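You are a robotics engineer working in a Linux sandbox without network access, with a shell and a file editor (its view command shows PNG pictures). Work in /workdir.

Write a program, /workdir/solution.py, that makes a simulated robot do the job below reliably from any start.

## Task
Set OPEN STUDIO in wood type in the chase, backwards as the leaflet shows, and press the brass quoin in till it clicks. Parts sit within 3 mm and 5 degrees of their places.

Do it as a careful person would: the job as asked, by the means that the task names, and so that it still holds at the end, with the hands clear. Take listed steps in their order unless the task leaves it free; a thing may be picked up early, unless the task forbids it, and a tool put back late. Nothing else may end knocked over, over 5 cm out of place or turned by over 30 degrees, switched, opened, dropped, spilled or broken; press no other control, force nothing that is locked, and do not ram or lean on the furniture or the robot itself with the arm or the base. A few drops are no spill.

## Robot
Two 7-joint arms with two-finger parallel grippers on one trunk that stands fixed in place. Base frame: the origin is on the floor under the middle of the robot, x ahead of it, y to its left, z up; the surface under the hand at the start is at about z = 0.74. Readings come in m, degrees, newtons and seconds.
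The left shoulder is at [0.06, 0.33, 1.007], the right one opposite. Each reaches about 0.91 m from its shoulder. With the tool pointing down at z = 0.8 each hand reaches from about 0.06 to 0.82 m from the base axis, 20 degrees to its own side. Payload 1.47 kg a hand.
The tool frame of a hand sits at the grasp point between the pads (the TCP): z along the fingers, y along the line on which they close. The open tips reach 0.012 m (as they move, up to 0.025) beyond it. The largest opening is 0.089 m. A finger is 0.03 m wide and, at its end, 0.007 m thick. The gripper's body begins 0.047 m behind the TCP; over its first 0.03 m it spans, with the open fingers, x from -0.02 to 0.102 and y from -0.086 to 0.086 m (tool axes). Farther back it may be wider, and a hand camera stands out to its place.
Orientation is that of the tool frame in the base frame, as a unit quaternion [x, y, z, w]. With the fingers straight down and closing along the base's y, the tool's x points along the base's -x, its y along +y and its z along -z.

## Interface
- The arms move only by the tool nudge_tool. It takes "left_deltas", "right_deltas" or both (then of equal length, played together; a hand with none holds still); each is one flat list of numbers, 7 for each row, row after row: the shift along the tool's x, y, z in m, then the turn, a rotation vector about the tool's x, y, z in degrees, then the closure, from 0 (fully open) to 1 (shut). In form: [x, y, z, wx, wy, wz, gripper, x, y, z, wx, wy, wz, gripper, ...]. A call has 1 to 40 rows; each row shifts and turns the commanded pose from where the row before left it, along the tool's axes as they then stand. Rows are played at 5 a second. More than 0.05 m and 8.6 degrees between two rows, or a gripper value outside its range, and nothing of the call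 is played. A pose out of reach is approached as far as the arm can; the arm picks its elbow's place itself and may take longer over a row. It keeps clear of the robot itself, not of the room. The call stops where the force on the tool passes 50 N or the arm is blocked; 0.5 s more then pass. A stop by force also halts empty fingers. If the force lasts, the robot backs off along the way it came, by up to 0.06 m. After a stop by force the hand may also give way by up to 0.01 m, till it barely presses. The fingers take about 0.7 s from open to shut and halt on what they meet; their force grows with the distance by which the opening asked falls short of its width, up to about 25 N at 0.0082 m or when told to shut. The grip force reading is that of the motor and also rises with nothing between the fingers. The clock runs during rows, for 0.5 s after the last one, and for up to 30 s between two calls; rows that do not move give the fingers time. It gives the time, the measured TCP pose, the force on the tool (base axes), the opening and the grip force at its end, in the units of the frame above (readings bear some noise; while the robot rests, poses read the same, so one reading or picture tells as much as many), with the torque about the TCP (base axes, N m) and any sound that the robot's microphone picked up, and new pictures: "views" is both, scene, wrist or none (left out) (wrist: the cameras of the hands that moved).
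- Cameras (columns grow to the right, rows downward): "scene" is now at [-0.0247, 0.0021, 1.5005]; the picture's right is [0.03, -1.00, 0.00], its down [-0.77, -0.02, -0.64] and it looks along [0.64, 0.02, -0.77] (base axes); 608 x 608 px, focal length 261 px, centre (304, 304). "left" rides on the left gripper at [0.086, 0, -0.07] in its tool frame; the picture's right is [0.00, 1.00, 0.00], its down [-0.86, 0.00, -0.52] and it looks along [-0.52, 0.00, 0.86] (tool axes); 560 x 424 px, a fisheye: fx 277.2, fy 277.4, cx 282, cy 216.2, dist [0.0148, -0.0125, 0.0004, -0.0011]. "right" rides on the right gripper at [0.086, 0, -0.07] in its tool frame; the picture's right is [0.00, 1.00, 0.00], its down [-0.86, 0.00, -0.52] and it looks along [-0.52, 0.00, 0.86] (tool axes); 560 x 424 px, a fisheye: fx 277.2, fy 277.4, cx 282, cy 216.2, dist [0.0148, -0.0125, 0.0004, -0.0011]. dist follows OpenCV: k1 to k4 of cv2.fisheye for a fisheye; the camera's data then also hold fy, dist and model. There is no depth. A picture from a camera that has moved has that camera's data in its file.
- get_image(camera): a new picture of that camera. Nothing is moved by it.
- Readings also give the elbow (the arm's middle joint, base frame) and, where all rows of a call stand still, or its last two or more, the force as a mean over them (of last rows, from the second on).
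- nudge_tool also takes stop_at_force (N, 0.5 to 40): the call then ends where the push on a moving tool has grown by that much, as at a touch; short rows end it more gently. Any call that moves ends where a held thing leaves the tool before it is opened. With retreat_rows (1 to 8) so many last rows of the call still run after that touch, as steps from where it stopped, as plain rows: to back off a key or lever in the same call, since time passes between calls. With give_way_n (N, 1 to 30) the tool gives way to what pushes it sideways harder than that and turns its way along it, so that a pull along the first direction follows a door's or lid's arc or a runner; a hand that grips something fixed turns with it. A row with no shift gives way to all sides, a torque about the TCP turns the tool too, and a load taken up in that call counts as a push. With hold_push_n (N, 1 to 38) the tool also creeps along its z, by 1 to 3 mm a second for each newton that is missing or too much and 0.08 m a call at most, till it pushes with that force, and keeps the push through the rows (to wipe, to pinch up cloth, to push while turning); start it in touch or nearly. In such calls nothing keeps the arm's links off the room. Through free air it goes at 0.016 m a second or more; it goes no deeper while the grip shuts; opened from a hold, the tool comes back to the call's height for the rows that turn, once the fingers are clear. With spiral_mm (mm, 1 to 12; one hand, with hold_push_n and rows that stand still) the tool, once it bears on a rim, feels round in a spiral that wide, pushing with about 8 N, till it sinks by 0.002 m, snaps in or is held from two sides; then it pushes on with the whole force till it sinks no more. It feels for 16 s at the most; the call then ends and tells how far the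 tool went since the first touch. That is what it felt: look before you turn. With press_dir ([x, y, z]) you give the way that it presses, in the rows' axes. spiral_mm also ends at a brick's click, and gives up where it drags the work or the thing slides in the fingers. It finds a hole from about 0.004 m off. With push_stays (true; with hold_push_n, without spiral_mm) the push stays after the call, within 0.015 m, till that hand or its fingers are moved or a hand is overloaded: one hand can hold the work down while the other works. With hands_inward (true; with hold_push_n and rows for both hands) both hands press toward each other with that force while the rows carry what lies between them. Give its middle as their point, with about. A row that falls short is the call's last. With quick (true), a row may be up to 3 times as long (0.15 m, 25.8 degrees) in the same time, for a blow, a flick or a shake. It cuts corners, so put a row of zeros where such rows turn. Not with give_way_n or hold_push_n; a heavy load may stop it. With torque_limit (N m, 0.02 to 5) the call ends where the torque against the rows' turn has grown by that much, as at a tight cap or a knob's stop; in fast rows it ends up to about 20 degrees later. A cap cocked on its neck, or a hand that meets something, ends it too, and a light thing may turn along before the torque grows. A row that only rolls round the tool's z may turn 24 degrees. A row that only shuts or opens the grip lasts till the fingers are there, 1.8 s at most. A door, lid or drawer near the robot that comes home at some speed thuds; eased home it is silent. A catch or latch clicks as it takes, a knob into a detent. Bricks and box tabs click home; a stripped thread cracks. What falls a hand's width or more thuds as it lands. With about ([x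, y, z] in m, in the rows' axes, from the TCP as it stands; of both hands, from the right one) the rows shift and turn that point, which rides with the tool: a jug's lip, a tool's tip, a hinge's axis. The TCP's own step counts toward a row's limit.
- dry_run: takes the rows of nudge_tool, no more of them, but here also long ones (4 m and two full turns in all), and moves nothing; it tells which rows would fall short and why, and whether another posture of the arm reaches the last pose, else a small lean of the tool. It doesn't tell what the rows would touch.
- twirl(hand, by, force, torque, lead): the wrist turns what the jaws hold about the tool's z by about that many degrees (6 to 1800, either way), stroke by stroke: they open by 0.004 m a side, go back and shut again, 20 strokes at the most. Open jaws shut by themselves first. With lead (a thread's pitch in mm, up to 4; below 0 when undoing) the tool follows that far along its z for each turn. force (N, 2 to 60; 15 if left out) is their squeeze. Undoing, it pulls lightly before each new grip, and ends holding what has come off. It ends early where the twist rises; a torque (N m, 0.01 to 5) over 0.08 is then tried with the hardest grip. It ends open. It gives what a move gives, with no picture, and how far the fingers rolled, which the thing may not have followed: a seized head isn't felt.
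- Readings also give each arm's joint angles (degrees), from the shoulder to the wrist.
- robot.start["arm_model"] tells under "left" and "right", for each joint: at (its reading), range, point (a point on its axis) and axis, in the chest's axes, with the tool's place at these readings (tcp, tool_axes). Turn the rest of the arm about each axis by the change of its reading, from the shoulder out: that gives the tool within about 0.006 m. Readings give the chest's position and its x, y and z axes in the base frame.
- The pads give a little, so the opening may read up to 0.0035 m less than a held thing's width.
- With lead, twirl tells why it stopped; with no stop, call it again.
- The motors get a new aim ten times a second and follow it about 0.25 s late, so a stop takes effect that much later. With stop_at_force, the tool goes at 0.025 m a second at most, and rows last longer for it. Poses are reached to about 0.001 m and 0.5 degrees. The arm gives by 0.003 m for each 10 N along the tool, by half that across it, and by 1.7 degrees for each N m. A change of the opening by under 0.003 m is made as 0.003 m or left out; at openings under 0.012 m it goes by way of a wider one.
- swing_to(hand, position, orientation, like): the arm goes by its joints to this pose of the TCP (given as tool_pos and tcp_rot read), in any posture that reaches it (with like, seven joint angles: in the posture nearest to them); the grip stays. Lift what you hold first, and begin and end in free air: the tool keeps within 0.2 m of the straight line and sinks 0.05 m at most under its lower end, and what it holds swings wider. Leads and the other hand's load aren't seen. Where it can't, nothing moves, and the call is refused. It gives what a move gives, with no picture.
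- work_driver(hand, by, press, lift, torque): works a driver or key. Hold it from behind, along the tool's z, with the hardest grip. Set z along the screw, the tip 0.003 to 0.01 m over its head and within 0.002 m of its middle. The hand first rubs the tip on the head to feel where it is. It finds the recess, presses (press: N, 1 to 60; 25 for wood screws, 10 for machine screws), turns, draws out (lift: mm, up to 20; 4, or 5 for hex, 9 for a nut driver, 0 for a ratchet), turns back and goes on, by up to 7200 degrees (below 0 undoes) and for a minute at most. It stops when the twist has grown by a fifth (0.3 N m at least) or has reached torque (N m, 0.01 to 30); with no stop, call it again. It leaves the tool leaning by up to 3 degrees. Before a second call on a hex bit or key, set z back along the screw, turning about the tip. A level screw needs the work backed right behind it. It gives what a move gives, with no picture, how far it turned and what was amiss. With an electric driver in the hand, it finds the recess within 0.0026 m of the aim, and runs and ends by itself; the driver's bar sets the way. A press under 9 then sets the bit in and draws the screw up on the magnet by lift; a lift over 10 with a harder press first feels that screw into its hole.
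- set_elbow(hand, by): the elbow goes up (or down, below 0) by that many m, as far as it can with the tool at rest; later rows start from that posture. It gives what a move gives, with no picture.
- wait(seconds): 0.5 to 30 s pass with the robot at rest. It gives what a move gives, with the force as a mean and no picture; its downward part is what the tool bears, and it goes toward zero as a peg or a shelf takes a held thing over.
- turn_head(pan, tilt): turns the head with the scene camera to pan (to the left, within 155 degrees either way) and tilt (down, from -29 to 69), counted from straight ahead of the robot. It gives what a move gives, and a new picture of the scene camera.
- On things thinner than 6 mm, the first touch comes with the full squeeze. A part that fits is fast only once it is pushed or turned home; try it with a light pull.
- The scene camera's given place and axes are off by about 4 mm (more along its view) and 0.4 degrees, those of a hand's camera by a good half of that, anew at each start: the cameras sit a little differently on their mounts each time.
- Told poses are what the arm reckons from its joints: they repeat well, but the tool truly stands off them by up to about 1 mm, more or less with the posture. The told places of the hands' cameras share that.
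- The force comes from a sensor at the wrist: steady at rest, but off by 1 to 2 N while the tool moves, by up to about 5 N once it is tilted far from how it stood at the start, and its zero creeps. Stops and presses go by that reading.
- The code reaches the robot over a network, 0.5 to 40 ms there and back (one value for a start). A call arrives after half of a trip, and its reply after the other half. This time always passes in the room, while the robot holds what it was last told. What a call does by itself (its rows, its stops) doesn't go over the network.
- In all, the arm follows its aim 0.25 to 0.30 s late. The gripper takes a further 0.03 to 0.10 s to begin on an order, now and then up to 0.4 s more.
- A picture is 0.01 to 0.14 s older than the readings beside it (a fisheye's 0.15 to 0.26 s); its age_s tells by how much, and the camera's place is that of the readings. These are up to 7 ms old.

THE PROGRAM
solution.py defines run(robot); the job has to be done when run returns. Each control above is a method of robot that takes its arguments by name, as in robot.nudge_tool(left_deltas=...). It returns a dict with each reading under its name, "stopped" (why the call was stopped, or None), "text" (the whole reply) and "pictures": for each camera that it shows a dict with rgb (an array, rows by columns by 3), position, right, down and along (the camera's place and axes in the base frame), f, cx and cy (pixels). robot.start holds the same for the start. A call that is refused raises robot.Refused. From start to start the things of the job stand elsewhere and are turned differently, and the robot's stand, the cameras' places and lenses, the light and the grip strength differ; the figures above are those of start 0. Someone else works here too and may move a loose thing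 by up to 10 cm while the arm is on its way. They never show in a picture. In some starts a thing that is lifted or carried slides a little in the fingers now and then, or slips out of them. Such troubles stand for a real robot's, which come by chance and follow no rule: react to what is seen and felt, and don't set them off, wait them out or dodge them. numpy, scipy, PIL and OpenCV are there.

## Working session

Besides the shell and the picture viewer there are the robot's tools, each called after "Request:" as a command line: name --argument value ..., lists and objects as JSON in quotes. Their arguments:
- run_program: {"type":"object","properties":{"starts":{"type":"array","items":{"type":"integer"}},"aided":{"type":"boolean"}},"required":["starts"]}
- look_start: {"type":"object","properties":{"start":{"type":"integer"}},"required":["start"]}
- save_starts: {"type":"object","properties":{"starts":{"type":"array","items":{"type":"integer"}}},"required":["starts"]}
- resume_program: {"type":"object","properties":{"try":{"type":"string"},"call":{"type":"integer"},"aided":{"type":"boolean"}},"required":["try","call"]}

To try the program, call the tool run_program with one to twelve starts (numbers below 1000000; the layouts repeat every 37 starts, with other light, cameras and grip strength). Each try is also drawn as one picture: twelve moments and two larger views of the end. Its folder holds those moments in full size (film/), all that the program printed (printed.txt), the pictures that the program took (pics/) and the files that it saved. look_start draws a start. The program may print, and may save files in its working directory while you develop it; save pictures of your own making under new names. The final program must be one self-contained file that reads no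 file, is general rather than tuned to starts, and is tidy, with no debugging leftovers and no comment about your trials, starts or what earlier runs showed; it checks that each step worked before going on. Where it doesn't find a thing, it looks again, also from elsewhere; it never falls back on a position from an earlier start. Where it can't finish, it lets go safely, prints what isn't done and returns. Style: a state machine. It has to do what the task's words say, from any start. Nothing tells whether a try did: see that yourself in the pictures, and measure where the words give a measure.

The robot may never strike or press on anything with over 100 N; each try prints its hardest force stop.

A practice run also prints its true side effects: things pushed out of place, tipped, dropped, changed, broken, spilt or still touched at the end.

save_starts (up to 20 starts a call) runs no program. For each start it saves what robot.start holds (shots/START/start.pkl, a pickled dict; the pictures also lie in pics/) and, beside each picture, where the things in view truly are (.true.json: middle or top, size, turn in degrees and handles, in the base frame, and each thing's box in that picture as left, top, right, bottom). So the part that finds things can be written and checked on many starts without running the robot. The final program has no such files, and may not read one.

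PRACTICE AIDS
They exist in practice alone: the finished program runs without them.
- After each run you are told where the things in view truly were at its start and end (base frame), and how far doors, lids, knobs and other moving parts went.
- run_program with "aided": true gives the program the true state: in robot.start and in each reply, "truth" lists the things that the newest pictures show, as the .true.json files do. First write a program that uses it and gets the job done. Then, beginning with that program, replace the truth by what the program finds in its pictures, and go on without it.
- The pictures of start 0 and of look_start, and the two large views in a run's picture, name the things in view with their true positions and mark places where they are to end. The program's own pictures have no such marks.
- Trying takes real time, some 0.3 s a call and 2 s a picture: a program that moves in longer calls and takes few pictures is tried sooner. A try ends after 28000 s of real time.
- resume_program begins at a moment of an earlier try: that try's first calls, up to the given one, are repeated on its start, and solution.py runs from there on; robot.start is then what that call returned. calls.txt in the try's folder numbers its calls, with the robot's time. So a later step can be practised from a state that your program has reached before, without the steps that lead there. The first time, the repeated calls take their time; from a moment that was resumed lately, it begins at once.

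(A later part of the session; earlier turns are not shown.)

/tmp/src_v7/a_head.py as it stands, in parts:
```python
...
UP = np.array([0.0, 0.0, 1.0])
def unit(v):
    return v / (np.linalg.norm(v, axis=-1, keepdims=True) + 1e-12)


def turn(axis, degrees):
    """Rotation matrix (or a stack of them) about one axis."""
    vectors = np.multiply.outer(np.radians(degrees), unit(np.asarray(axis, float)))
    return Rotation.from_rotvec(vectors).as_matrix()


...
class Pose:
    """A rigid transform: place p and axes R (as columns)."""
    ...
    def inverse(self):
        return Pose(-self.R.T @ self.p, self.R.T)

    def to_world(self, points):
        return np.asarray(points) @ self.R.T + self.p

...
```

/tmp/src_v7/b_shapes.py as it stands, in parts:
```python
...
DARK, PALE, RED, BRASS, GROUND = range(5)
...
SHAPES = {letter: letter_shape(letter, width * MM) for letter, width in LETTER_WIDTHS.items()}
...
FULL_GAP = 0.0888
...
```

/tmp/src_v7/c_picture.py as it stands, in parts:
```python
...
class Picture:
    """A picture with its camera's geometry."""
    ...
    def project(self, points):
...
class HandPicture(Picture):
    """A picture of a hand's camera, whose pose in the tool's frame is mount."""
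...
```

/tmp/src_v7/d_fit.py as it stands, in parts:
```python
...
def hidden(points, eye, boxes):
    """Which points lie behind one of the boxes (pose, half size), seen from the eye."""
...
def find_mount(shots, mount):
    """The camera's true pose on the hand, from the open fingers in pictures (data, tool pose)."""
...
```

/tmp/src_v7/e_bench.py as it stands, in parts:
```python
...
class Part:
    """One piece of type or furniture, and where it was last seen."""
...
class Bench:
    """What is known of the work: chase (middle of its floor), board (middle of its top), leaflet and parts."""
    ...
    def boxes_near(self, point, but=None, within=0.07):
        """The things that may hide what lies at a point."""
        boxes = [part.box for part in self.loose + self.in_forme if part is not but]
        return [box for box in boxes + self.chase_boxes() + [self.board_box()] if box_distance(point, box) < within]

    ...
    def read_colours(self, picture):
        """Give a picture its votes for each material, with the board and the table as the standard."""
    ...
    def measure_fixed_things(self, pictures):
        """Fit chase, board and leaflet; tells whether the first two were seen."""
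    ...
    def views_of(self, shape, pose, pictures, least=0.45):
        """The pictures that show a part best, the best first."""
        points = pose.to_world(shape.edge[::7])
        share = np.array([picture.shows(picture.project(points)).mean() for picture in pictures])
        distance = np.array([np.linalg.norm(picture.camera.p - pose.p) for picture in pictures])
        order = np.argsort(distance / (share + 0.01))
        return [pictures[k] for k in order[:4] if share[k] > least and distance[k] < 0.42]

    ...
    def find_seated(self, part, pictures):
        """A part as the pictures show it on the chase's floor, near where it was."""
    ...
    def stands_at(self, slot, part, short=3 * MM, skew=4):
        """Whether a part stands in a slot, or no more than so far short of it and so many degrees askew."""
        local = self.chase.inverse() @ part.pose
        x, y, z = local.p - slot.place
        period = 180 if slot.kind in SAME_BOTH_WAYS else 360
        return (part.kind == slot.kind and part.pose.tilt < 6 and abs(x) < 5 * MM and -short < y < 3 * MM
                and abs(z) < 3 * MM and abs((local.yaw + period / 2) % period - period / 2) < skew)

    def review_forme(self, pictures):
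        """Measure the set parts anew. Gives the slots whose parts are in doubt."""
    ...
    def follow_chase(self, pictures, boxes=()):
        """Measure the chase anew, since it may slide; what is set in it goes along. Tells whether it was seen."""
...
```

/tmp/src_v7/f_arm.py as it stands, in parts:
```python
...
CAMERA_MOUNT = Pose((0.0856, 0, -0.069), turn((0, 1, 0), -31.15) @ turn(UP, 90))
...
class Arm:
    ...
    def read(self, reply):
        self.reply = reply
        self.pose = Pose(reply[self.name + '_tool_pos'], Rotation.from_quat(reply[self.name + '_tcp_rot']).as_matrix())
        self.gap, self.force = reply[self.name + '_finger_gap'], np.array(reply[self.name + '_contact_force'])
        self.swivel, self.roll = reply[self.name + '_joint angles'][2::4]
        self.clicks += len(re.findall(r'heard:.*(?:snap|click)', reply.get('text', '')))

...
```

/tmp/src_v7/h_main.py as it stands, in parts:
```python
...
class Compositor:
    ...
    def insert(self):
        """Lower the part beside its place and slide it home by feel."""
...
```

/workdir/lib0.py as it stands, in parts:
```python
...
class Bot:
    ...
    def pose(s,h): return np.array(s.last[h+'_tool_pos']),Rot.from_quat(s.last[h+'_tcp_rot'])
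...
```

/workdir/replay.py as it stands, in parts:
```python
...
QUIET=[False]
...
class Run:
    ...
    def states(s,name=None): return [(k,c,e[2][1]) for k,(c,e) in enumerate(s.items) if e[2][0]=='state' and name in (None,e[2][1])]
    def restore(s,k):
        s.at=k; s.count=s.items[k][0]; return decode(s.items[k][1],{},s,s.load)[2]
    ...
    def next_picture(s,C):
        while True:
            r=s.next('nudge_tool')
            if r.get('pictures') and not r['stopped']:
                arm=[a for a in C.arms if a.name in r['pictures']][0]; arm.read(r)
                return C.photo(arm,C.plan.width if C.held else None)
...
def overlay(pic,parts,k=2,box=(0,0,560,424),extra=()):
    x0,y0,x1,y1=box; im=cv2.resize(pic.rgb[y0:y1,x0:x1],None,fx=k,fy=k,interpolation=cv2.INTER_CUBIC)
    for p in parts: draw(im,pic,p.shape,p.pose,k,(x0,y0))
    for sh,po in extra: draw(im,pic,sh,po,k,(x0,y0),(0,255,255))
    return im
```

View /workdir/runs/022_start24/film.png

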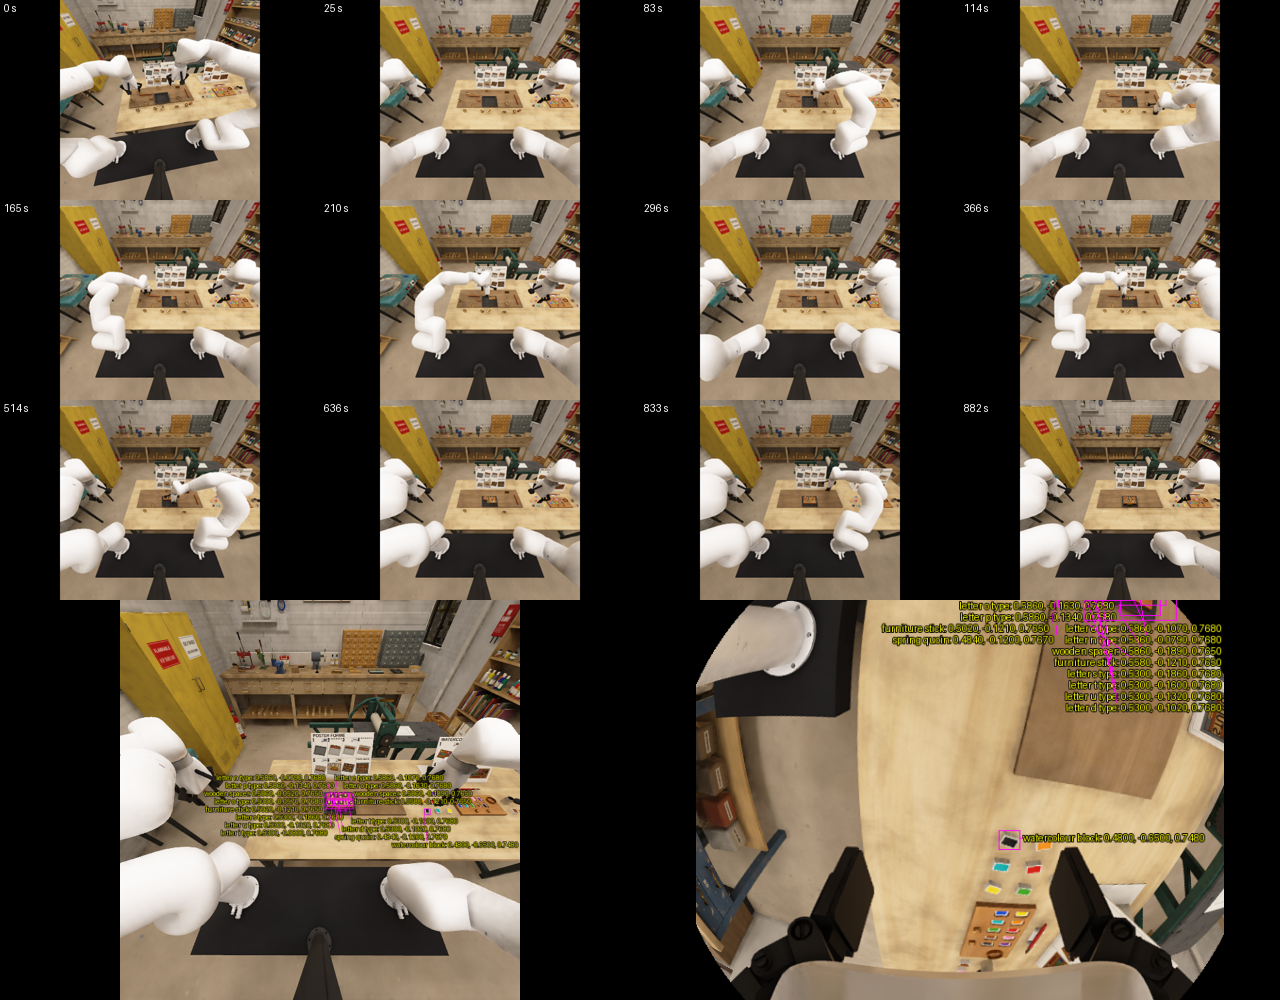

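```bash
cd /workdir && python3 - <<'E'
import glob,cv2,numpy as np
fs=sorted(glob.glob('/workdir/runs/022_start24/pics/*.png'))[-9:]
ims=[cv2.imread(f) for f in fs]
for i,f in zip(ims,fs): cv2.putText(i,f.split('/')[-1],(5,20),0,0.6,(0,255,0),2)
cv2.imwrite('/tmp/o.png',np.vstack([np.hstack(ims[k:k+3]) for k in (0,3,6)]))
E
cat src/c_picture.py src/d_fit.py
```

```text
# ---------------------------------------------------------------- pictures

# A colour is (lightness, red over green, green over blue) in logarithms, taken against the board's.
# Each material: its range of lightness; mean, slope with lightness and spread of either hue; its weight.
COLOURS = ((DARK, (-2.4, -0.6), (-0.05, 0.00, 0.060), (-0.14, 0.00, 0.130), 1.0),
           (DARK, (-0.6, -0.1), (-0.11, 0.00, 0.045), (-0.22, 0.00, 0.080), 0.3),
           (PALE, (-1.0, 0.55), (0.020, -0.17, 0.030), (0.155, -0.17, 0.055), 0.5),
           (PALE, (-1.6, -0.7), (0.120, -0.16, 0.055), (0.270, -0.10, 0.060), 0.3),
           (PALE, (-1.4, -0.7), (0.075, 0.00, 0.030), (0.160, 0.00, 0.050), 0.15),
           (RED, (-1.8, 0.15), (0.240, -0.14, 0.060), (0.230, -0.08, 0.090), 0.5),
           (BRASS, (-1.7, 0.20), (0.040, -0.22, 0.070), (0.500, -0.15, 0.160), 0.7),
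           (GROUND, (-0.6, 0.80), (-0.01, -0.15, 0.024), (-0.005, -0.10, 0.036), 1.0))
TABLE_COLOUR = np.array([0.44, -0.10, -0.055])


def colour_of(rgb):
    red, green, blue = np.moveaxis(np.log(rgb + 8.0), -1, 0)
    return np.stack([(red + green + blue) / 3, red - green, green - blue], -1)


def material_shares(colour):
    """For each material, how likely each pixel is to show it."""
    light = colour[..., 0]
    shares = np.zeros((5, *light.shape), np.float32)
    for material, (low, high), *hues, weight in COLOURS:
        a, b = ((colour[..., k + 1] - mean - slope * light) / spread for k, (mean, slope, spread) in enumerate(hues))
        misfit = (a * a + b * b - 1.2 * a * b) / 0.64 + ((light - np.clip(light, low, high)) / 0.12) ** 2
        shares[material] += weight / (hues[0][2] * hues[1][2]) * (1 + misfit / 8) ** -5
    return shares / (shares.sum(0) + 0.15)


class Picture:
    """A picture with its camera's geometry."""

    def __init__(self, data):
        self.rgb = np.asarray(data['rgb'])
        axes = np.column_stack([data['right'], data['down'], data['along']])
        self.camera = Pose(data['position'], Rotation.from_matrix(axes).as_matrix())
        self.focal = np.array([data['f'], data.get('fy', data['f'])], float)
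        self.centre = np.array([data['cx'], data['cy']], float)
        self.dist = data.get('dist')
        self.clear = np.ones(self.rgb.shape[:2], np.float32)

    def shows(self, uv):
        return sample(self.clear, uv) > 0.99

    def bend(self, angle):
        k, a2 = self.dist, angle * angle
        return angle * (1 + a2 * (k[0] + a2 * (k[1] + a2 * (k[2] + a2 * k[3]))))

    def project(self, points):
        local = self.camera.to_local(points)
        across, depth = local[..., :2], local[..., 2:]
        if self.dist is None:
            return self.centre + self.focal * across / np.maximum(depth, 1e-3)
        radius = np.sqrt(across[..., :1] ** 2 + across[..., 1:] ** 2) + 1e-9
        angle = np.minimum(np.arctan2(radius, depth), 1.6)
        return self.centre + self.focal * across * (self.bend(angle) / radius)

    def rays(self, uv):
        across = (np.asarray(uv, float) - self.centre) / self.focal
        radius = np.linalg.norm(across, axis=-1, keepdims=True) + 1e-9
        angle = radius.copy()
        for _ in range(3):
            angle *= radius / self.bend(angle)
        return np.concatenate([across / radius * np.sin(angle), np.cos(angle)], -1) @ self.camera.R.T

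    def on_level(self, uv, z):
        rays = self.rays(uv)
        return self.camera.p + rays * (z - self.camera.p[2]) / np.minimum(rays[..., 2:], -0.05)


class HandPicture(Picture):
    """A picture of a hand's camera, whose pose in the tool's frame is mount."""

    def __init__(self, data, tool, gap, mount):
        super().__init__(data)
        self.tool, self.mount = tool, mount
        self.camera = tool @ mount
        self.smooth = cv2.GaussianBlur(self.rgb.astype(np.float32), (0, 0), 0.7)
        self.clear = self.clear_of_hand(gap)
        light = self.smooth.mean(2)
        grain = np.abs(light[:, 2:] - light[:, :-2]) / (light[:, 1:-1] + 25)
        self.grain = max(float(np.median(grain[self.clear[:, 1:-1] > 0])), 0.003)
        self.warmth = self.shares = self.bare = self.votes = None

    def take_standard(self, board_colour):
        """Sort the pixels into materials, given the colour that the board has in this picture."""
        colour = (colour_of(self.smooth) - board_colour).astype(np.float32)
        self.warmth = colour[..., 1] + colour[..., 2]
        self.shares = material_shares(colour)
        self.bare = (self.shares[DARK] < 0.5) * (self.warmth > -0.38).astype(np.float32)
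        self.votes = 2 * self.shares[:GROUND] - 1
        self.votes[PALE] += 0.5 * self.shares[GROUND]

    def clear_of_hand(self, gap):
        """Mask of the pixels that neither the hand nor the lens's rim covers."""
        clear = np.zeros(self.rgb.shape[:2], np.uint8)
        cv2.circle(clear, tuple(int(v) for v in self.centre), int(1.04 * self.focal[0]), 1, -1)
        clear[:2] = clear[365:] = clear[:, :2] = clear[:, -2:] = 0
        y, z = gap / 2, tip_reach(gap) - 1 * MM
        for s in (-1, 1):
            for width, outline in (
                    (0.0155, [(y, z), (y + FINGER_TIP, z), (y + FINGER_TIP, z - 0.04), (y, z - 0.04)]),
                    (0.010, [(y, z - 0.005), (y + 0.013, z - 0.005), (y + 0.013, z - 0.04), (y, z - 0.04)]),
                    (0.015, [(y + 0.001, z - 0.037), (y + 0.016, z - 0.037), (y + 0.04, z - 0.05),
                             (y + 0.04, z - 0.07), (0.015, -0.06)])):
                corners = [(x * width, s * a, b) for x in (-1, 1) for a, b in outline]
                points = np.vstack([np.linspace(a, b, 5) for a, b in itertools.combinations(corners, 2)])
                hull = cv2.convexHull(np.round(self.project(self.tool.to_world(points))).astype(np.int32))
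                cv2.fillConvexPoly(clear, hull, 0)
        return cv2.erode(clear, np.ones((5, 5), np.uint8)).astype(np.float32)

    def nearest_edges(self, uv, normal, polarity, reach):
        """Offsets (px) to the likeliest edge along each normal, and how distinct that is (0 to 1)."""
        steps = np.arange(-int(2 * reach) - 3, int(2 * reach) + 4) * 0.5
        line = uv[:, None] + steps[:, None] * normal[:, None]
        aside = normal[:, None, ::-1] * (-1, 1)
        profile = sample(self.smooth, np.stack([line - aside, line, line + aside])).mean(0)
        change = profile[:, 4:] - profile[:, :-4]
        size = np.where(polarity[:, None] != 0, np.maximum(polarity[:, None] * change.mean(2), 0),
                        np.sqrt(np.mean(change ** 2 + 3 * (change - change.mean(2, keepdims=True)) ** 2, 2)))
        contrast = size / (profile[:, 2:-2].mean(2) + 25)
        floor = np.where(polarity != 0, 0.2, 0.03 + 3 * self.grain)[:, None]
        distinct = contrast ** 2 / (contrast ** 2 + floor ** 2)
        before, here, after = size[:, :-2], size[:, 1:-1], size[:, 2:]
        offsets = steps[3:-3]
        merit = (here >= before) * (here > after) * distinct[:, 1:-1] * np.exp(-(offsets / reach) ** 2)
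        rows, best = np.arange(len(uv)), merit.argmax(1)
        before, here, after = before[rows, best], here[rows, best], after[rows, best]
        fine = 0.25 * (after - before) / np.maximum(2 * here - before - after, 1e-6)
        return offsets[best] + np.clip(fine, -0.25, 0.25), (merit[rows, best] > 0) * distinct[rows, best + 1]


# ------------------------------------------------------ fitting to pictures

def hidden(points, eye, boxes):
    """Which points lie behind one of the boxes (pose, half size), seen from the eye."""
    covered = np.zeros(len(points), bool)
    for pose, half in boxes:
        start = pose.to_local(eye)
        way = pose.to_local(points) - start + 1e-12
        a, b = (-half - start) / way, (half - start) / way
        enter, leave = np.minimum(a, b).max(1), np.maximum(a, b).min(1)
        covered |= (enter < leave) & (enter < 0.985) & (leave > 0)
    return covered


def measure_edges(shape, pose, picture, reach, boxes=(), masked=True):
    """For the shape's visible edge points: index, offset (px), distinctness and Jacobian."""
    eye = picture.camera.p
    index, local = shape.edges_from(pose.to_local(eye))
    points = pose.to_world(local)
    uv = picture.project(points)
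    if masked:
        keep = picture.shows(uv) & ~hidden(points, eye, boxes)
        index, points, uv = index[keep], points[keep], uv[keep]
    if len(index) < 6:
        return None
    slope = (picture.project(points[:, None] + 1e-4 * np.eye(3)) - uv[:, None]) / 1e-4
    tangent = np.einsum('nk,nkj->nj', shape.tangent[index] @ pose.R.T, slope)
    normal = unit(tangent[:, ::-1] * (-1, 1))
    gain = np.einsum('nkj,nj->nk', slope, normal)
    polarity = np.sign(np.sum(gain * (shape.to_light[index] @ pose.R.T), 1))
    scale = picture.focal[0] / np.linalg.norm(pose.p - eye)
    offset, distinct = picture.nearest_edges(uv, normal, polarity, np.clip(reach * scale, 1.5, 14))
    return index, offset, distinct, np.hstack([gain, np.cross(points - pose.p, gain)])


FREE = (0.02, 0.02, 0.02, 25, 25, 25)
LEVEL = (0.02, 0.02, 1e-5, 0.01, 0.01, 25)


def fit(shape, pose, pictures, freedom=FREE, reaches=(4, 3, 2, 1.5, 1, 1), boxes=(), axes=np.eye(3), masked=True):
    """Pull a pose onto the pictures' edges.

    freedom tells how far it may go along and about the given axes; reaches are
    the search widths of the rounds in mm.
    """
    basis = np.kron(np.eye(2), axes) * np.concatenate([freedom[:3], np.radians(freedom[3:])])
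    gone = np.zeros(6)
    for reach in reaches:
        found = [measure_edges(shape, pose, picture, reach * MM, boxes, masked) for picture in pictures]
        found = [m for m in found if m is not None]
        if not found:
            break
        _, offset, distinct, jacobian = (np.concatenate(column) for column in zip(*found))
        jacobian = jacobian @ basis
        step = np.zeros(6)
        for spread in (2 * reach, reach, max(0.6 * reach, 0.7)):
            weight = distinct ** 2 / (1 + ((offset - jacobian @ step) / spread) ** 2) ** 2
            weighted = jacobian.T * weight
            step = np.linalg.solve(weighted @ jacobian + np.eye(6), weighted @ offset - gone)
        gone += step
        move = basis @ step
        pose = Pose(pose.p + move[:3], Rotation.from_rotvec(move[3:]).as_matrix() @ pose.R)
    return pose


def edge_support(shape, pose, pictures, boxes=(), masked=True):
    """The share of the shape's visible edges that the pictures show, and how many points tell it."""
    found = [measure_edges(shape, pose, picture, 1.2 * MM, boxes, masked) for picture in pictures]
    values = [m[2] * np.exp(-(m[1] / 1.3) ** 2) for m in found if m is not None]
    if not values:
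        return 0.0, 0
    values = np.concatenate(values)
    return float(values.mean()), len(values)


def find_mount(shots, mount):
    """The camera's true pose on the hand, from the open fingers in pictures (data, tool pose)."""
    fingers = open_fingers_shape()
    pictures = [HandPicture(data, Pose((0, 0, 0)), FULL_GAP, mount) for data, _ in shots]
    seen = fit(fingers, Pose((0, 0, 0)), pictures, (0.003, 0.003, 0.003, 0.03, 0.03, 0.03),
               (6, 5, 3, 2, 1, 1), masked=False)
    return seen.inverse() @ mount, edge_support(fingers, seen, pictures, masked=False)[0]
```

View /tmp/o.png

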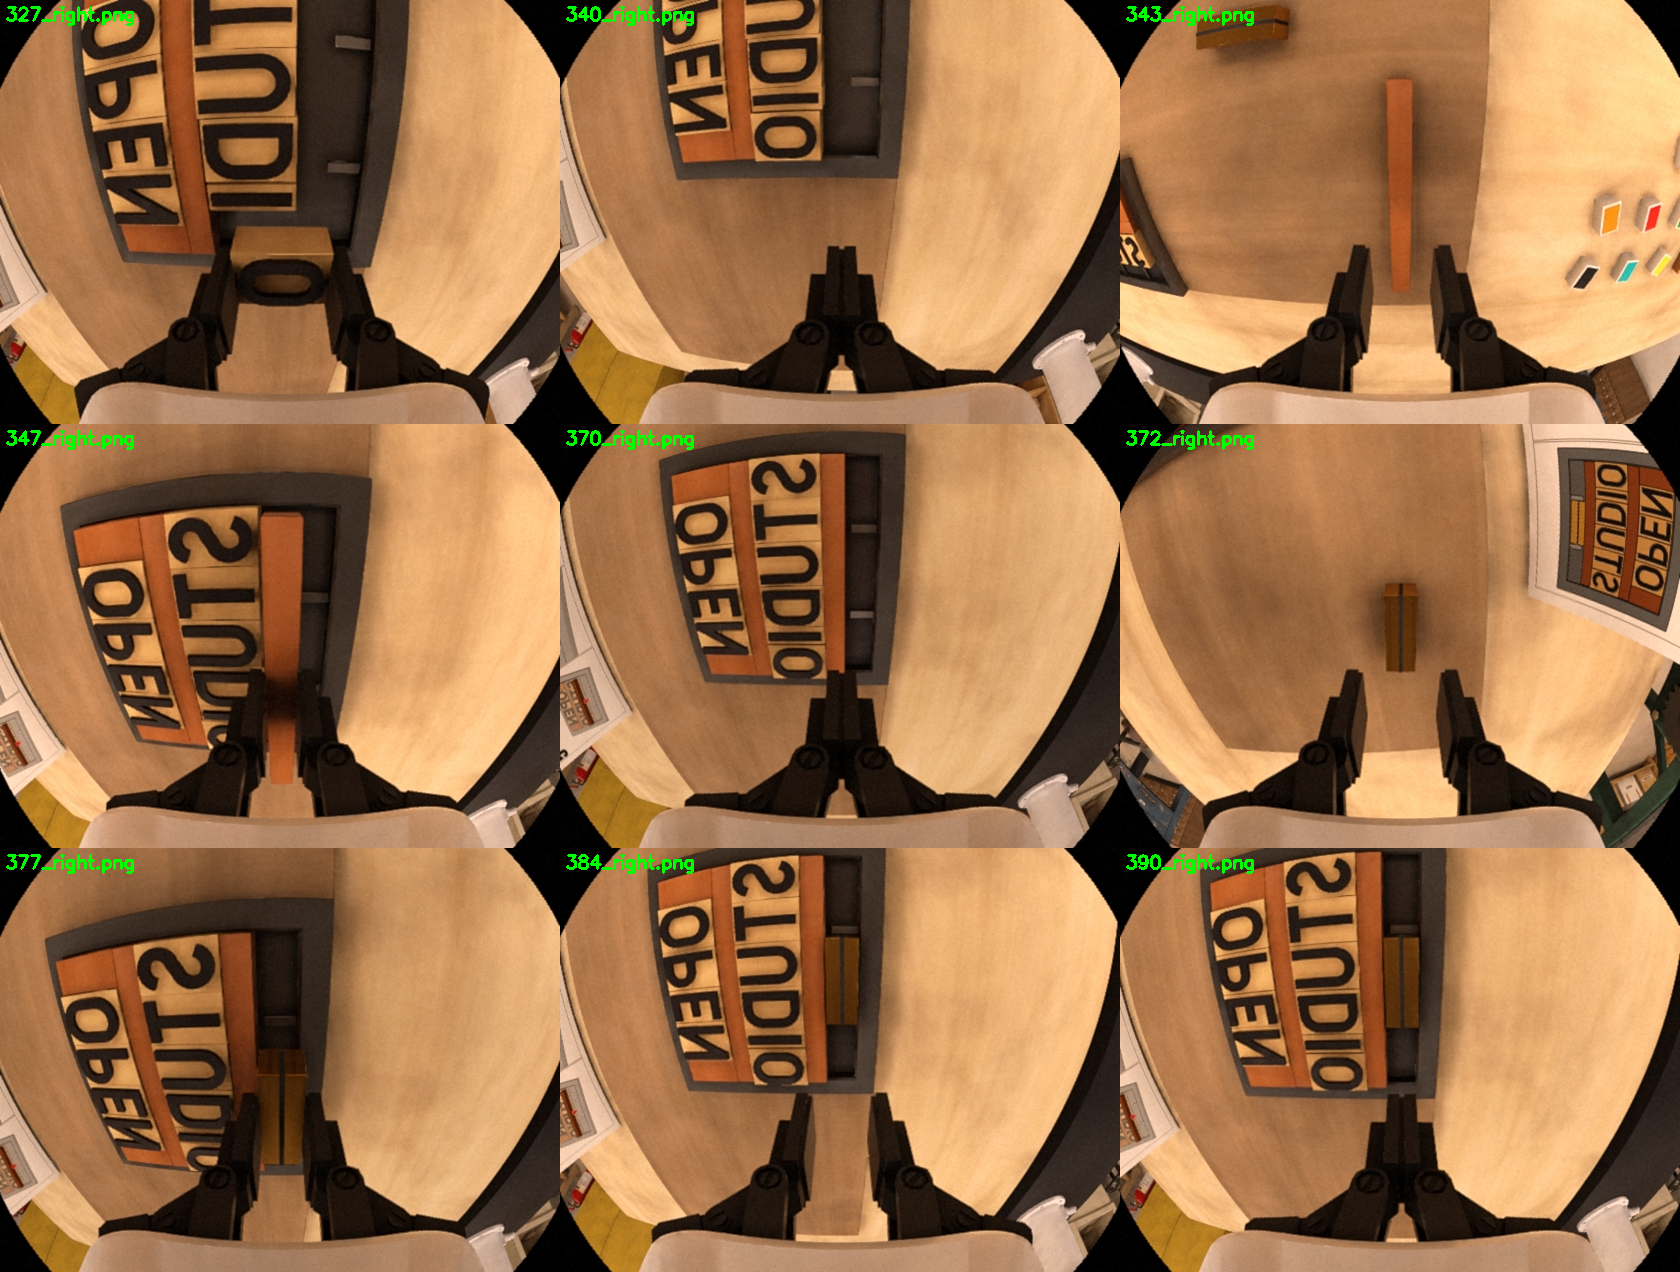

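```bash
cd /workdir && cat > /tmp/r24.py <<'E'
import sys; sys.path.insert(0,'/workdir')
from replay import *
def load(f):
    j=json.load(open(f[:-4]+'.json')); j['rgb']=cv2.imread(f)[:,:,::-1].copy()
    cam=Picture(j).camera
    told=Pose((0.086,0,-0.07),CAMERA_MOUNT.R)
    return j, cam@told.inverse()
def setup(run,cx,cy):
    fs=sorted(glob.glob(f'/workdir/runs/{run}/pics/*_[lr]*.png'))
    fs=[f for f in fs if '/000_' not in f]
    mounts={}
    for side in ('left','right'):
        shots=[load(f) for f in fs if side in f][:6]
        mounts[side],sup=find_mount(shots,CAMERA_MOUNT)
    R=turn(UP,-90)
    b=Bench(Pose((cx,cy,0.756),R),Pose((cx+0.05,cy,0.752),R))
    pics=[HandPicture(*load(f),FULL_GAP,mounts['left' if 'left' in f else 'right']) for f in fs[:12]]
    print(b.measure_fixed_things(pics), b.chase.p, b.board.p)
    return b,fs,mounts
if __name__=='__main__':
    b,fs,mounts=setup('022_start24',0.54,-0.12)
    for n,count,gap in (('327',0,0),('340',13,0),('370',14,0),('384',15,0.025),('390',15,0)):
        if not count: continue
        f=[f for f in fs if '/'+n+'_' in f][0]
        for s in b.slots[:count]:
            if s.part is None: s.part=Part(s.kind,b.chase@Pose(s.place))
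        pic=HandPicture(*load(f),gap,mounts['right']); b.read_colours(pic)
        print('==',n,b.follow_chase([pic]))
        print([s.kind for s in b.review_forme([pic])])
    cv2.imwrite('/tmp/o.png',overlay(pic,b.in_forme,4,(60,0,360,270))[:,:,::-1])
E
python3 /tmp/r24.py | grep -v -E "forme (spacer|P|E|N|S|T|U) "
```

```text
fixed 0.94 [ 539.68 -119.27  756.26] -89.74 [ 604.94 -119.33  752.26] 0.62 0.62
True [ 0.54 -0.12  0.76] [ 0.6  -0.12  0.75]
  follow 0.95 206
== 340 True
  forme O [-0. -0.] 0.00 0.00 0.00
  forme stick [0.59 0.77] -0.03 0.98 0.91
  forme D [-0.2  -1.65] 0.21 0.63 0.76
  forme I [-0.09 -1.98] 0.16 0.38 0.87
  forme O [-1.35 -0.4 ] -0.08 0.58 0.83
['spacer', 'O', 'S', 'T']
  follow 0.95 325
== 370 True
  forme O [-0.72  0.01] -0.35 0.51 0.82
  forme stick [0.82 0.74] 0.01 0.92 0.79
  forme D [-0.56 -0.28] -0.30 0.56 0.75
  forme I [-0.46 -0.27] 0.13 0.03 0.83
  forme O [-1.66 -0.28] 0.24 0.42 0.78
  forme stick [-1.45 -0.41] 0.03 0.98 0.88
[]
  follow 0.95 276
== 384 True
  forme O [-0.53  0.09] -0.07 0.56 0.79
  forme stick [1. 1.] -0.09 0.96 0.85
  forme D [-0.38 -0.16] -0.08 0.58 0.72
  forme I [-2.2  -0.18] -7.57 0.31 0.44
  forme O [-1.5  -0.09] -0.00 0.45 0.75
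  forme stick [ 0.79 -0.08] 0.05 0.96 0.76
  forme quoin [-0.22 -1.83] 0.42 0.83 0.90
[]
  follow 0.94 270
== 390 True
  forme O [-0.56  0.21] -0.01 0.55 0.81
  forme stick [1.   1.12] -0.09 0.96 0.83
  forme D [-0.45 -0.22] 0.38 0.55 0.77
  forme I [-0.4  -0.25] 0.20 0.17 0.85
  forme O [-1.48 -0.12] -0.05 0.49 0.81
  forme stick [ 0.8  -0.05] 0.05 0.90 0.84
  forme quoin [ 0.1  -1.84] 0.55 0.83 0.91
[]
```

```bash
cd /workdir && cat > /tmp/r24b.py <<'E'
exec(open('/tmp/r24.py').read().split("if __name__")[0])
QUIET[0]=True
b,fs,mounts=setup('022_start24',0.54,-0.12)
for s in b.slots: s.part=Part(s.kind,b.chase@Pose(s.place))
f=[f for f in fs if '/390_' in f][0]
pic=HandPicture(*load(f),0,mounts['right']); b.read_colours(pic); b.follow_chase([pic]); b.review_forme([pic])
box=(170,140,290,260);k=7
im=overlay(pic,[],k,box)
for s in b.slots[10:13]:
    p=s.part; sh=p.shape
    sight=unit(pic.camera.p-p.pose.p)@p.pose.R
    w=sh.normal@sight>0
    P=p.pose.to_world(sh.spot[w]); hid=hidden(P,pic.camera.p,b.boxes_near(p.pose.p,but=p,within=0.1))
    for (u,v),m in zip((pic.project(P[~hid])-box[:2]+0.5)*k-0.5,sh.material[w][~hid]): cv2.circle(im,(int(u),int(v)),2,(255,0,0) if m==DARK else (0,120,255),-1)
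sh=np.dstack([pic.shares[DARK],pic.shares[PALE],pic.shares[GROUND]])[box[1]:box[3],box[0]:box[2]]
sh=cv2.resize((sh*255).astype(np.uint8),None,fx=k,fy=k,interpolation=cv2.INTER_NEAREST)
cv2.imwrite('/tmp/o.png',np.hstack([im,sh])[:,:,::-1])
E
python3 /tmp/r24b.py; cat /tmp/la2.py; ls runs/*/record.pkl | wc -l; sed -n '/# ---- the loose parts/,/# ---- the forme/p' src/e_bench.py
```

```text
True [ 0.54 -0.12  0.76] [ 0.6  -0.12  0.75]
import sys; sys.path.insert(0,'/workdir')
from replay import *
import time
def show(b,p): return '%s %s tilt %.0f yaw %.0f c %.2f e %.2f'%(p.kind,b.chase.to_local(p.pose.p)*1000,p.pose.tilt,(p.pose.yaw-b.chase.yaw+180)%360-180,p.colour,p.edges)
def go(name,call,verbose=False):
    R=Run(name); C=R.state_at(call,'look_around'); b=C.bench
    shots=[]
    for _ in range(4):
        while True:
            r=R.next('nudge_tool')
            if r.get('pictures') and not r['stopped']:
                arm=[a for a in C.arms if a.name in r['pictures']][0]; arm.read(r); shots.append(arm.shot()); break
    C.busy=arm; C.shots=lambda a,v: shots
    before=list(b.loose); slots=[s.part is not None for s in b.slots]
    QUIET[0]=not verbose; t=time.time()
    nxt=C.look_around()
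    print(name,call,'%.0fs'%(time.time()-t),'->',nxt.__name__,'unslotted',[s.kind for s,w in zip(b.slots,slots) if w and not s.part],'gone',[p.kind for p in before if p not in b.loose])
    for p in b.loose:
        if p not in before: print('     new',show(b,p))
    return R,C
if __name__=='__main__':
    if sys.argv[1]=='-v':
        oi=Bench.identify
        def idf(s,pic,px,kinds,pics,fallen):
            p=oi(s,pic,px,kinds,pics,fallen)
            print('   identify',pics.index(pic),px,kinds[0],fallen,p and show(s,p), p and clearance(*stacked([p.pose]),(np.zeros((1,3)),p.shape.half[None]),[q.box for q in s.in_forme])*1000)
            return p
        Bench.identify=idf; del sys.argv[1]
    for a in sys.argv[1:]:
        n,_,cs=a.partition(':')
        for c in (map(int,cs.split(',')) if cs else [c for k,c,s in Run(n).states('look_around')]):
            try: go(n,c,"V" in os.environ)
            except End: print(n,c,'end')
63
    # ---- the loose parts

    def views_of(self, shape, pose, pictures, least=0.45):
        """The pictures that show a part best, the best first."""
        points = pose.to_world(shape.edge[::7])
        share = np.array([picture.shows(picture.project(points)).mean() for picture in pictures])
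        distance = np.array([np.linalg.norm(picture.camera.p - pose.p) for picture in pictures])
        order = np.argsort(distance / (share + 0.01))
        return [pictures[k] for k in order[:4] if share[k] > least and distance[k] < 0.42]

    def laid_flat(self, shape, pose, eye):
        """The pose moved along the line of sight till it lies flat on the ground."""
        R = levelled(pose.R)
        z = self.ground_under(pose.p) + np.abs(R[2]) @ shape.half
        return Pose(eye + (pose.p - eye) * (z - eye[2]) / (pose.p[2] - eye[2]), R)

    def plausibility(self, part):
        """A factor for a slanting pose: the part needs something to lean on, and can't lie in the ground."""
        points = part.pose.to_world(part.shape.edge)
        ground = self.ground_under(points)
        if np.sort(points[:, 2] - ground)[len(points) // 10] < -7 * MM:
            return 0.2
        leans = any(box_distance(points, other.box).min() < 3 * MM for other in self.loose + self.in_forme
                    if np.linalg.norm(other.pose.p - part.pose.p) > 0.012)
        return 0.9 if leans or np.ptp(ground) > 3 * MM and abs(np.min(points[:, 2] - ground)) < 5 * MM else 0.6

    def settle(self, kind, pose, pictures, boxes, reaches=(3, 2, 1.5, 1, 1)):
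        """The part that the pictures show near a pose: lying flat, unless they clearly say otherwise."""
        shape = SHAPES[kind]
        free = fit_part(kind, pose, pictures, FREE, reaches, boxes)
        free.evidence *= self.plausibility(free)
        flats = [self.laid_flat(shape, start, pictures[0].camera.p) for start in (free.pose, pose)]
        if np.linalg.norm(flats[0].p - flats[1].p) < 1.5 * MM:
            del flats[1]
        flat = best_of(fit_part(kind, start, pictures, LEVEL, reaches[1:], boxes) for start in flats)
        near = slant(free.pose.R) < 2.5 and np.linalg.norm(free.pose.p - flat.pose.p) < 2.5 * MM
        return flat if flat.merit > (0.7 if near else 1) * free.merit else free

    def unexplained_patches(self, picture, materials, within):
        """Patches of a picture in a part's colours where no known thing is: (rank, pixel) for each."""
        mask = ((picture.shares[list(materials)].sum(0) > 0.55) * picture.clear).astype(np.uint8)
        if PALE in materials:
            mask = cv2.morphologyEx(mask, cv2.MORPH_CLOSE, np.ones((3, 3), np.uint8))
        known = [part.box for part in self.loose + self.in_forme]
        if DARK in materials:
            iron = self.hull_mask(picture, [(self.chase, np.append(CHASE_OUTER / 2, CHASE_WALL))])
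            mask[(iron > 0) & (picture.shares[PALE] < 0.4)] = 0
        mask[self.hull_mask(picture, known) > 0] = 0
        count, labels, stats, middles = cv2.connectedComponentsWithStats(
            cv2.morphologyEx(mask, cv2.MORPH_OPEN, np.ones((3, 3), np.uint8)))
        cut = set(np.unique(labels[cv2.erode(picture.clear, np.ones((5, 5))) == 0]))
        patches = []
        for k in range(1, count):
            place = picture.on_level(middles[k], self.board.p[2] + 0.01)
            distance = np.linalg.norm(place - picture.camera.p)
            area = stats[k, cv2.CC_STAT_AREA] * (distance / MM / picture.focal[0]) ** 2
            if (distance > within or not 200 < area < 9000 or self.off_board(place) > 0.2
                    or self.board.to_local(place)[1] > BOARD_SIZE[1] / 2 + 0.1
                    or hidden(place[None], picture.camera.p, [self.leaflet_box()])[0]
                    or picture.shares[materials[-1]][labels == k].mean() < 0.2):
                continue
            patches.append((distance + 0.2 * (k in cut), middles[k]))
        return patches

    @staticmethod
    def hull_mask(picture, boxes):
        mask = np.zeros(picture.clear.shape, np.uint8)
        for pose, half in boxes:
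            corners = CORNERS * (half + 2 * MM)
            outline = np.vstack([np.linspace(a, b, 5) for a, b in itertools.combinations(corners, 2)])
            hull = cv2.convexHull(np.round(picture.project(pose.to_world(outline))).astype(np.int32))
            cv2.fillConvexPoly(mask, hull, 1)
        return mask

    def likely_axes(self, kind, place, fallen):
        """Ways a part may lie at a place: on a face, or tipped over the board's edge; if fallen, over anything."""
        faces = FACES_UP if kind in LETTER_WIDTHS else FACES_UP[:2] + FACES_UP[3:4] * (kind != 'stick')
        yaws = turn(UP, np.arange(0, 360 if kind in LETTER_WIDTHS else 180, 4 if kind == 'stick' else 10))
        flat = np.concatenate([yaws @ face for face in faces])
        local, axes = self.board.to_local(place), [flat]
        for k, side in itertools.product((0, 1), (-1, 1)):
            if fallen or abs(side * local[k] - BOARD_SIZE[k] / 2) < 0.04:
                hinge, tips = np.cross(UP, side * self.board.R[:, k]), (7,) if kind == 'stick' else (16, 30)
                axes += [turn(hinge, tip) @ (flat if fallen else yaws) for tip in tips]
        return np.concatenate(axes)

    def identify(self, picture, pixel, kinds, pictures, fallen):
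        """The part that best explains a patch of a picture, if any does."""
        place = picture.on_level(pixel, self.board.p[2] + 0.008)
        boxes = self.boxes_near(place, within=0.04)
        others = [view for view in self.views_of(SHAPES['O'], Pose(place), pictures) if view is not picture]
        views = [picture] + others[:2]
        guesses = []
        for kind in kinds:
            shape, axes = SHAPES[kind], self.likely_axes(kind, place, fallen)
            above = np.abs(axes[:, 2]) @ shape.half
            for ground in set(np.round(self.ground_under(place + 0.014 * CORNERS), 4)):
                places = picture.on_level(pixel, (ground + above)[:, None])
                evidence = colour_evidence(shape, places, axes, views[:1])[0]
                guesses += [(evidence[k], kind, Pose(places[k], axes[k])) for k in self.distinct_best(evidence, axes)]
        guesses = sorted(guesses, key=lambda guess: -guess[0])[:28 if fallen else 14]
        guesses = [self.climb(kind, pose, views) for _, kind, pose in guesses]
        guesses = sorted(guesses, key=lambda guess: -guess[0])[:10 if fallen else 6]
        parts = []
        for evidence, kind, pose in guesses:
            views = self.views_of(SHAPES[kind], pose, pictures)
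            if views and evidence > max(100, 0.6 * guesses[0][0]):
                parts.append(self.settle(kind, pose, views, boxes))
        if not parts:
            return None
        part = self.best_reading(best_of(parts), boxes)
        return part if part.confirmed else None

    def best_reading(self, part, boxes):
        """The part, or what else might lie in its place: another letter, or the block on another face."""
        pose, views = part.pose, part.views
        if part.kind in LETTER_WIDTHS:
            unseen = collections.Counter('OPENSTUDIO') - collections.Counter(
                other.kind for other in self.loose + self.in_forme if not other.unreadable)
            others = [Part(kind, pose @ Pose((0, 0, 0), turn(AHEAD, roll) @ turn(UP, yaw)))
                      for kind in LETTER_WIDTHS for roll in (0, 90, 180, 270)
                      for yaw in (0, 180)[:1 if kind in SAME_BOTH_WAYS else 2]]
            others = [other for other in others if not other.unreadable or other.kind in unseen
                      and (part.unreadable or part.edges < 0.7)]
            for other in others:
                if slant(pose.R) < 1:
                    other.pose = self.laid_flat(other.shape, other.pose, other.pose.p + UP)
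            others = sorted(others, key=lambda other: -other.judge(views, boxes).merit)[:4 + 4 * part.unreadable]
            bonus = 1 if not part.unreadable else 1.1 if part.kind in unseen else 0.7
        else:
            long_axis = np.eye(3)[part.shape.half.argmax()]
            rolls, bonus = ((90, 180, 270), 1.2) if part.kind == 'quoin' else ((90,), 1)
            others = [Part(part.kind, pose @ Pose((0, 0, 0), turn(long_axis, roll))) for roll in rolls]
        rival = best_of(self.settle(other.kind, other.pose, views, boxes) for other in others)
        return rival if rival and rival.merit > bonus * part.merit else part

    @staticmethod
    def distinct_best(evidence, axes, count=3):
        chosen = []
        for k in np.argsort(-evidence)[:60]:
            if len(chosen) < count and all(np.sum(axes[k] * axes[j]) < 2.5 for j in chosen):
                chosen.append(k)
        return chosen

    def climb(self, kind, pose, pictures):
        """Improve a rough pose by its colours, in a random search that narrows."""
        shape, place, axes = SHAPES[kind], pose.p, pose.R
        spin = np.radians(6) * min(1, 0.03 / shape.half.max())
        for width in (1.3, 1.1, 0.9, 0.7, 0.5, 0.3):
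            steps = self.random.normal(size=(40, 6)) * width * (self.random.random((40, 6)) < 0.6)
            steps[0] = 0
            places = place + (steps[:, :3] * (1.5 * MM + 0.1 * shape.half)) @ axes.T * (1, 1, 0.6)
            turned = Rotation.from_rotvec(steps[:, 3:] * spin * (0.5, 0.5, 1)).as_matrix() @ axes
            evidence = colour_evidence(shape, places, turned, pictures)[0]
            best = evidence.argmax()
            place, axes = places[best], turned[best]
        return evidence[best], kind, Pose(place, axes)

    def discover(self, pictures, within=0.4, fallen=False):
        """Add the unknown parts that lie within a range of the cameras; if fallen, search harder for odd poses."""
        known = len(self.loose)
        for materials, kinds in FAMILIES:
            tried = []
            while True:
                patches = [(rank, k, pixel) for k, picture in enumerate(pictures)
                           for rank, pixel in self.unexplained_patches(picture, materials, within)
                           if not any(j == k and np.linalg.norm(pixel - old) < 4 for j, old in tried)]
                for _, k, pixel in sorted(patches, key=lambda patch: patch[0]):
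                    tried.append((k, pixel))
                    part = self.identify(pictures[k], pixel, kinds, pictures, fallen=False)
                    if fallen and (part is None or part.edges < 0.7):
                        part = best_of([part, self.identify(pictures[k], pixel, kinds, pictures, fallen=True)])
                    if part and self.is_new(part):
                        self.loose.append(part)
                        break
                else:
                    break
        self.loose[known:] = [self.best_reading(part, self.boxes_near(part.pose.p, but=part))
                              if part.unreadable else part for part in self.loose[known:]]

    def forget_missing(self, pictures):
        """Drop the loose parts that new pictures should show and don't."""
        for part in list(self.loose):
            views = [view for view in self.views_of(part.shape, part.pose, pictures, least=0.7)
                     if np.linalg.norm(view.camera.p - part.pose.p) < 0.26]
            boxes = self.boxes_near(part.pose.p, but=part)
            if views and Part(part.kind, part.pose).judge(views, boxes).colour < -0.1:
                self.loose.remove(part)

    def look_closer(self, part, picture):
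        """Measure a loose part anew in a close picture. Gives the part as now known, or None if it's gone."""
        self.loose.remove(part)
        boxes = self.boxes_near(part.pose.p)
        seen = self.settle(part.kind, part.pose, [picture], boxes)
        if max(seen.pose.tilt, part.pose.tilt) > 1 and np.linalg.norm(seen.pose.p - part.pose.p) < 6 * MM:
            together = self.settle(part.kind, part.pose, [picture] + part.views[:3], boxes)
            if Part(together.kind, together.pose).judge([picture], boxes).edges > 0.8 * seen.edges:
                seen = together
        seen = self.best_reading(seen, boxes)
        if not seen.confirmed or seen.colour + seen.edges < 0.9:
            return None
        self.loose.append(seen)
        return seen

    # ---- the forme
```

View /tmp/o.png

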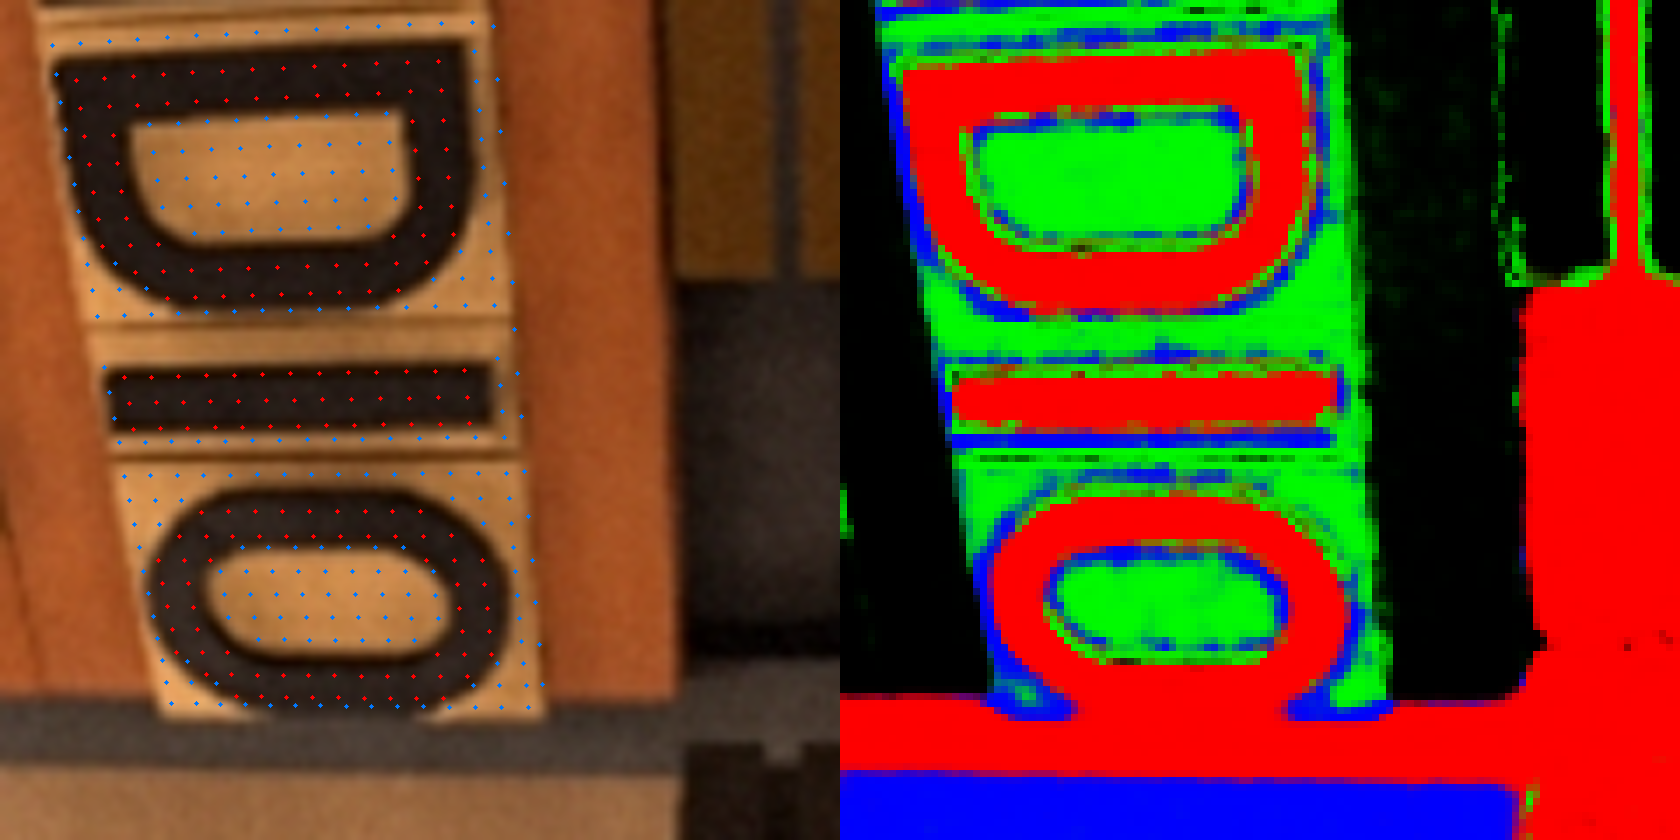

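```bash
cd /workdir && nproc && ls -d runs/01[5-9]_* runs/02[01]_* | wc -l && cat > /tmp/seat.py <<'E'
import sys; sys.path.insert(0,'/workdir')
from replay import *
import multiprocessing as mp
QUIET[0]=True
VAR=sys.argv[1]
def job(name):
    R=Run(name); out=[]
    for k,c,_ in R.states('check'):
        try:
            C=R.restore(k); b=C.bench
            for p in b.in_forme+b.loose: p.shape=SHAPES[p.kind]
            pic=R.next_picture(C)
            if not b.follow_chase([pic]): continue
            old=[s.part for s in b.slots]
            for n,s in enumerate(b.slots):
                if s.part:
                    views=b.views_of(s.part.shape,s.part.pose,[pic])
                    if not views: continue
                    p=b.find_seated(s.part,views)
                    l=b.chase.inverse()@p.pose
                    out.append((name,c,n,s.kind,s is C.latest,*((l.p-s.place)[:2]*1000),(l.yaw+90)%180-90,p.colour,p.edges,p.confirmed,p.belied,b.stands_at(s,p)))
        except End: break
    return out
if __name__=='__main__':
    names=[f.split('/')[-2] for f in sorted(glob.glob('/workdir/runs/01[5-9]_*/record.pkl')+glob.glob('/workdir/runs/02[01]_*/record.pkl'))]
    with mp.Pool(int(os.environ.get('NP',4))) as P: res=sum(P.map(job,names,1),[])
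    pickle.dump(res,open(f'/tmp/seat_{VAR}.pkl','wb'))
    print(len(res),'fits')
    for kind in SHAPES:
        r=[x for x in res if x[3]==kind]
        print(kind,len(r),'colour p1/p10/p50',np.percentile([x[8] for x in r],[1,10,50]),'edges',np.percentile([x[9] for x in r],[1,10,50]),'unconf',sum(not x[10] for x in r),'belied',sum(x[11] for x in r),'off',sum(not x[12] for x in r))
E
time NP=$(nproc) timeout 560 python3 /tmp/seat.py old
```

```text
2
32
real	9m20.815s
user	0m0.671s
sys	0m0.099s
```

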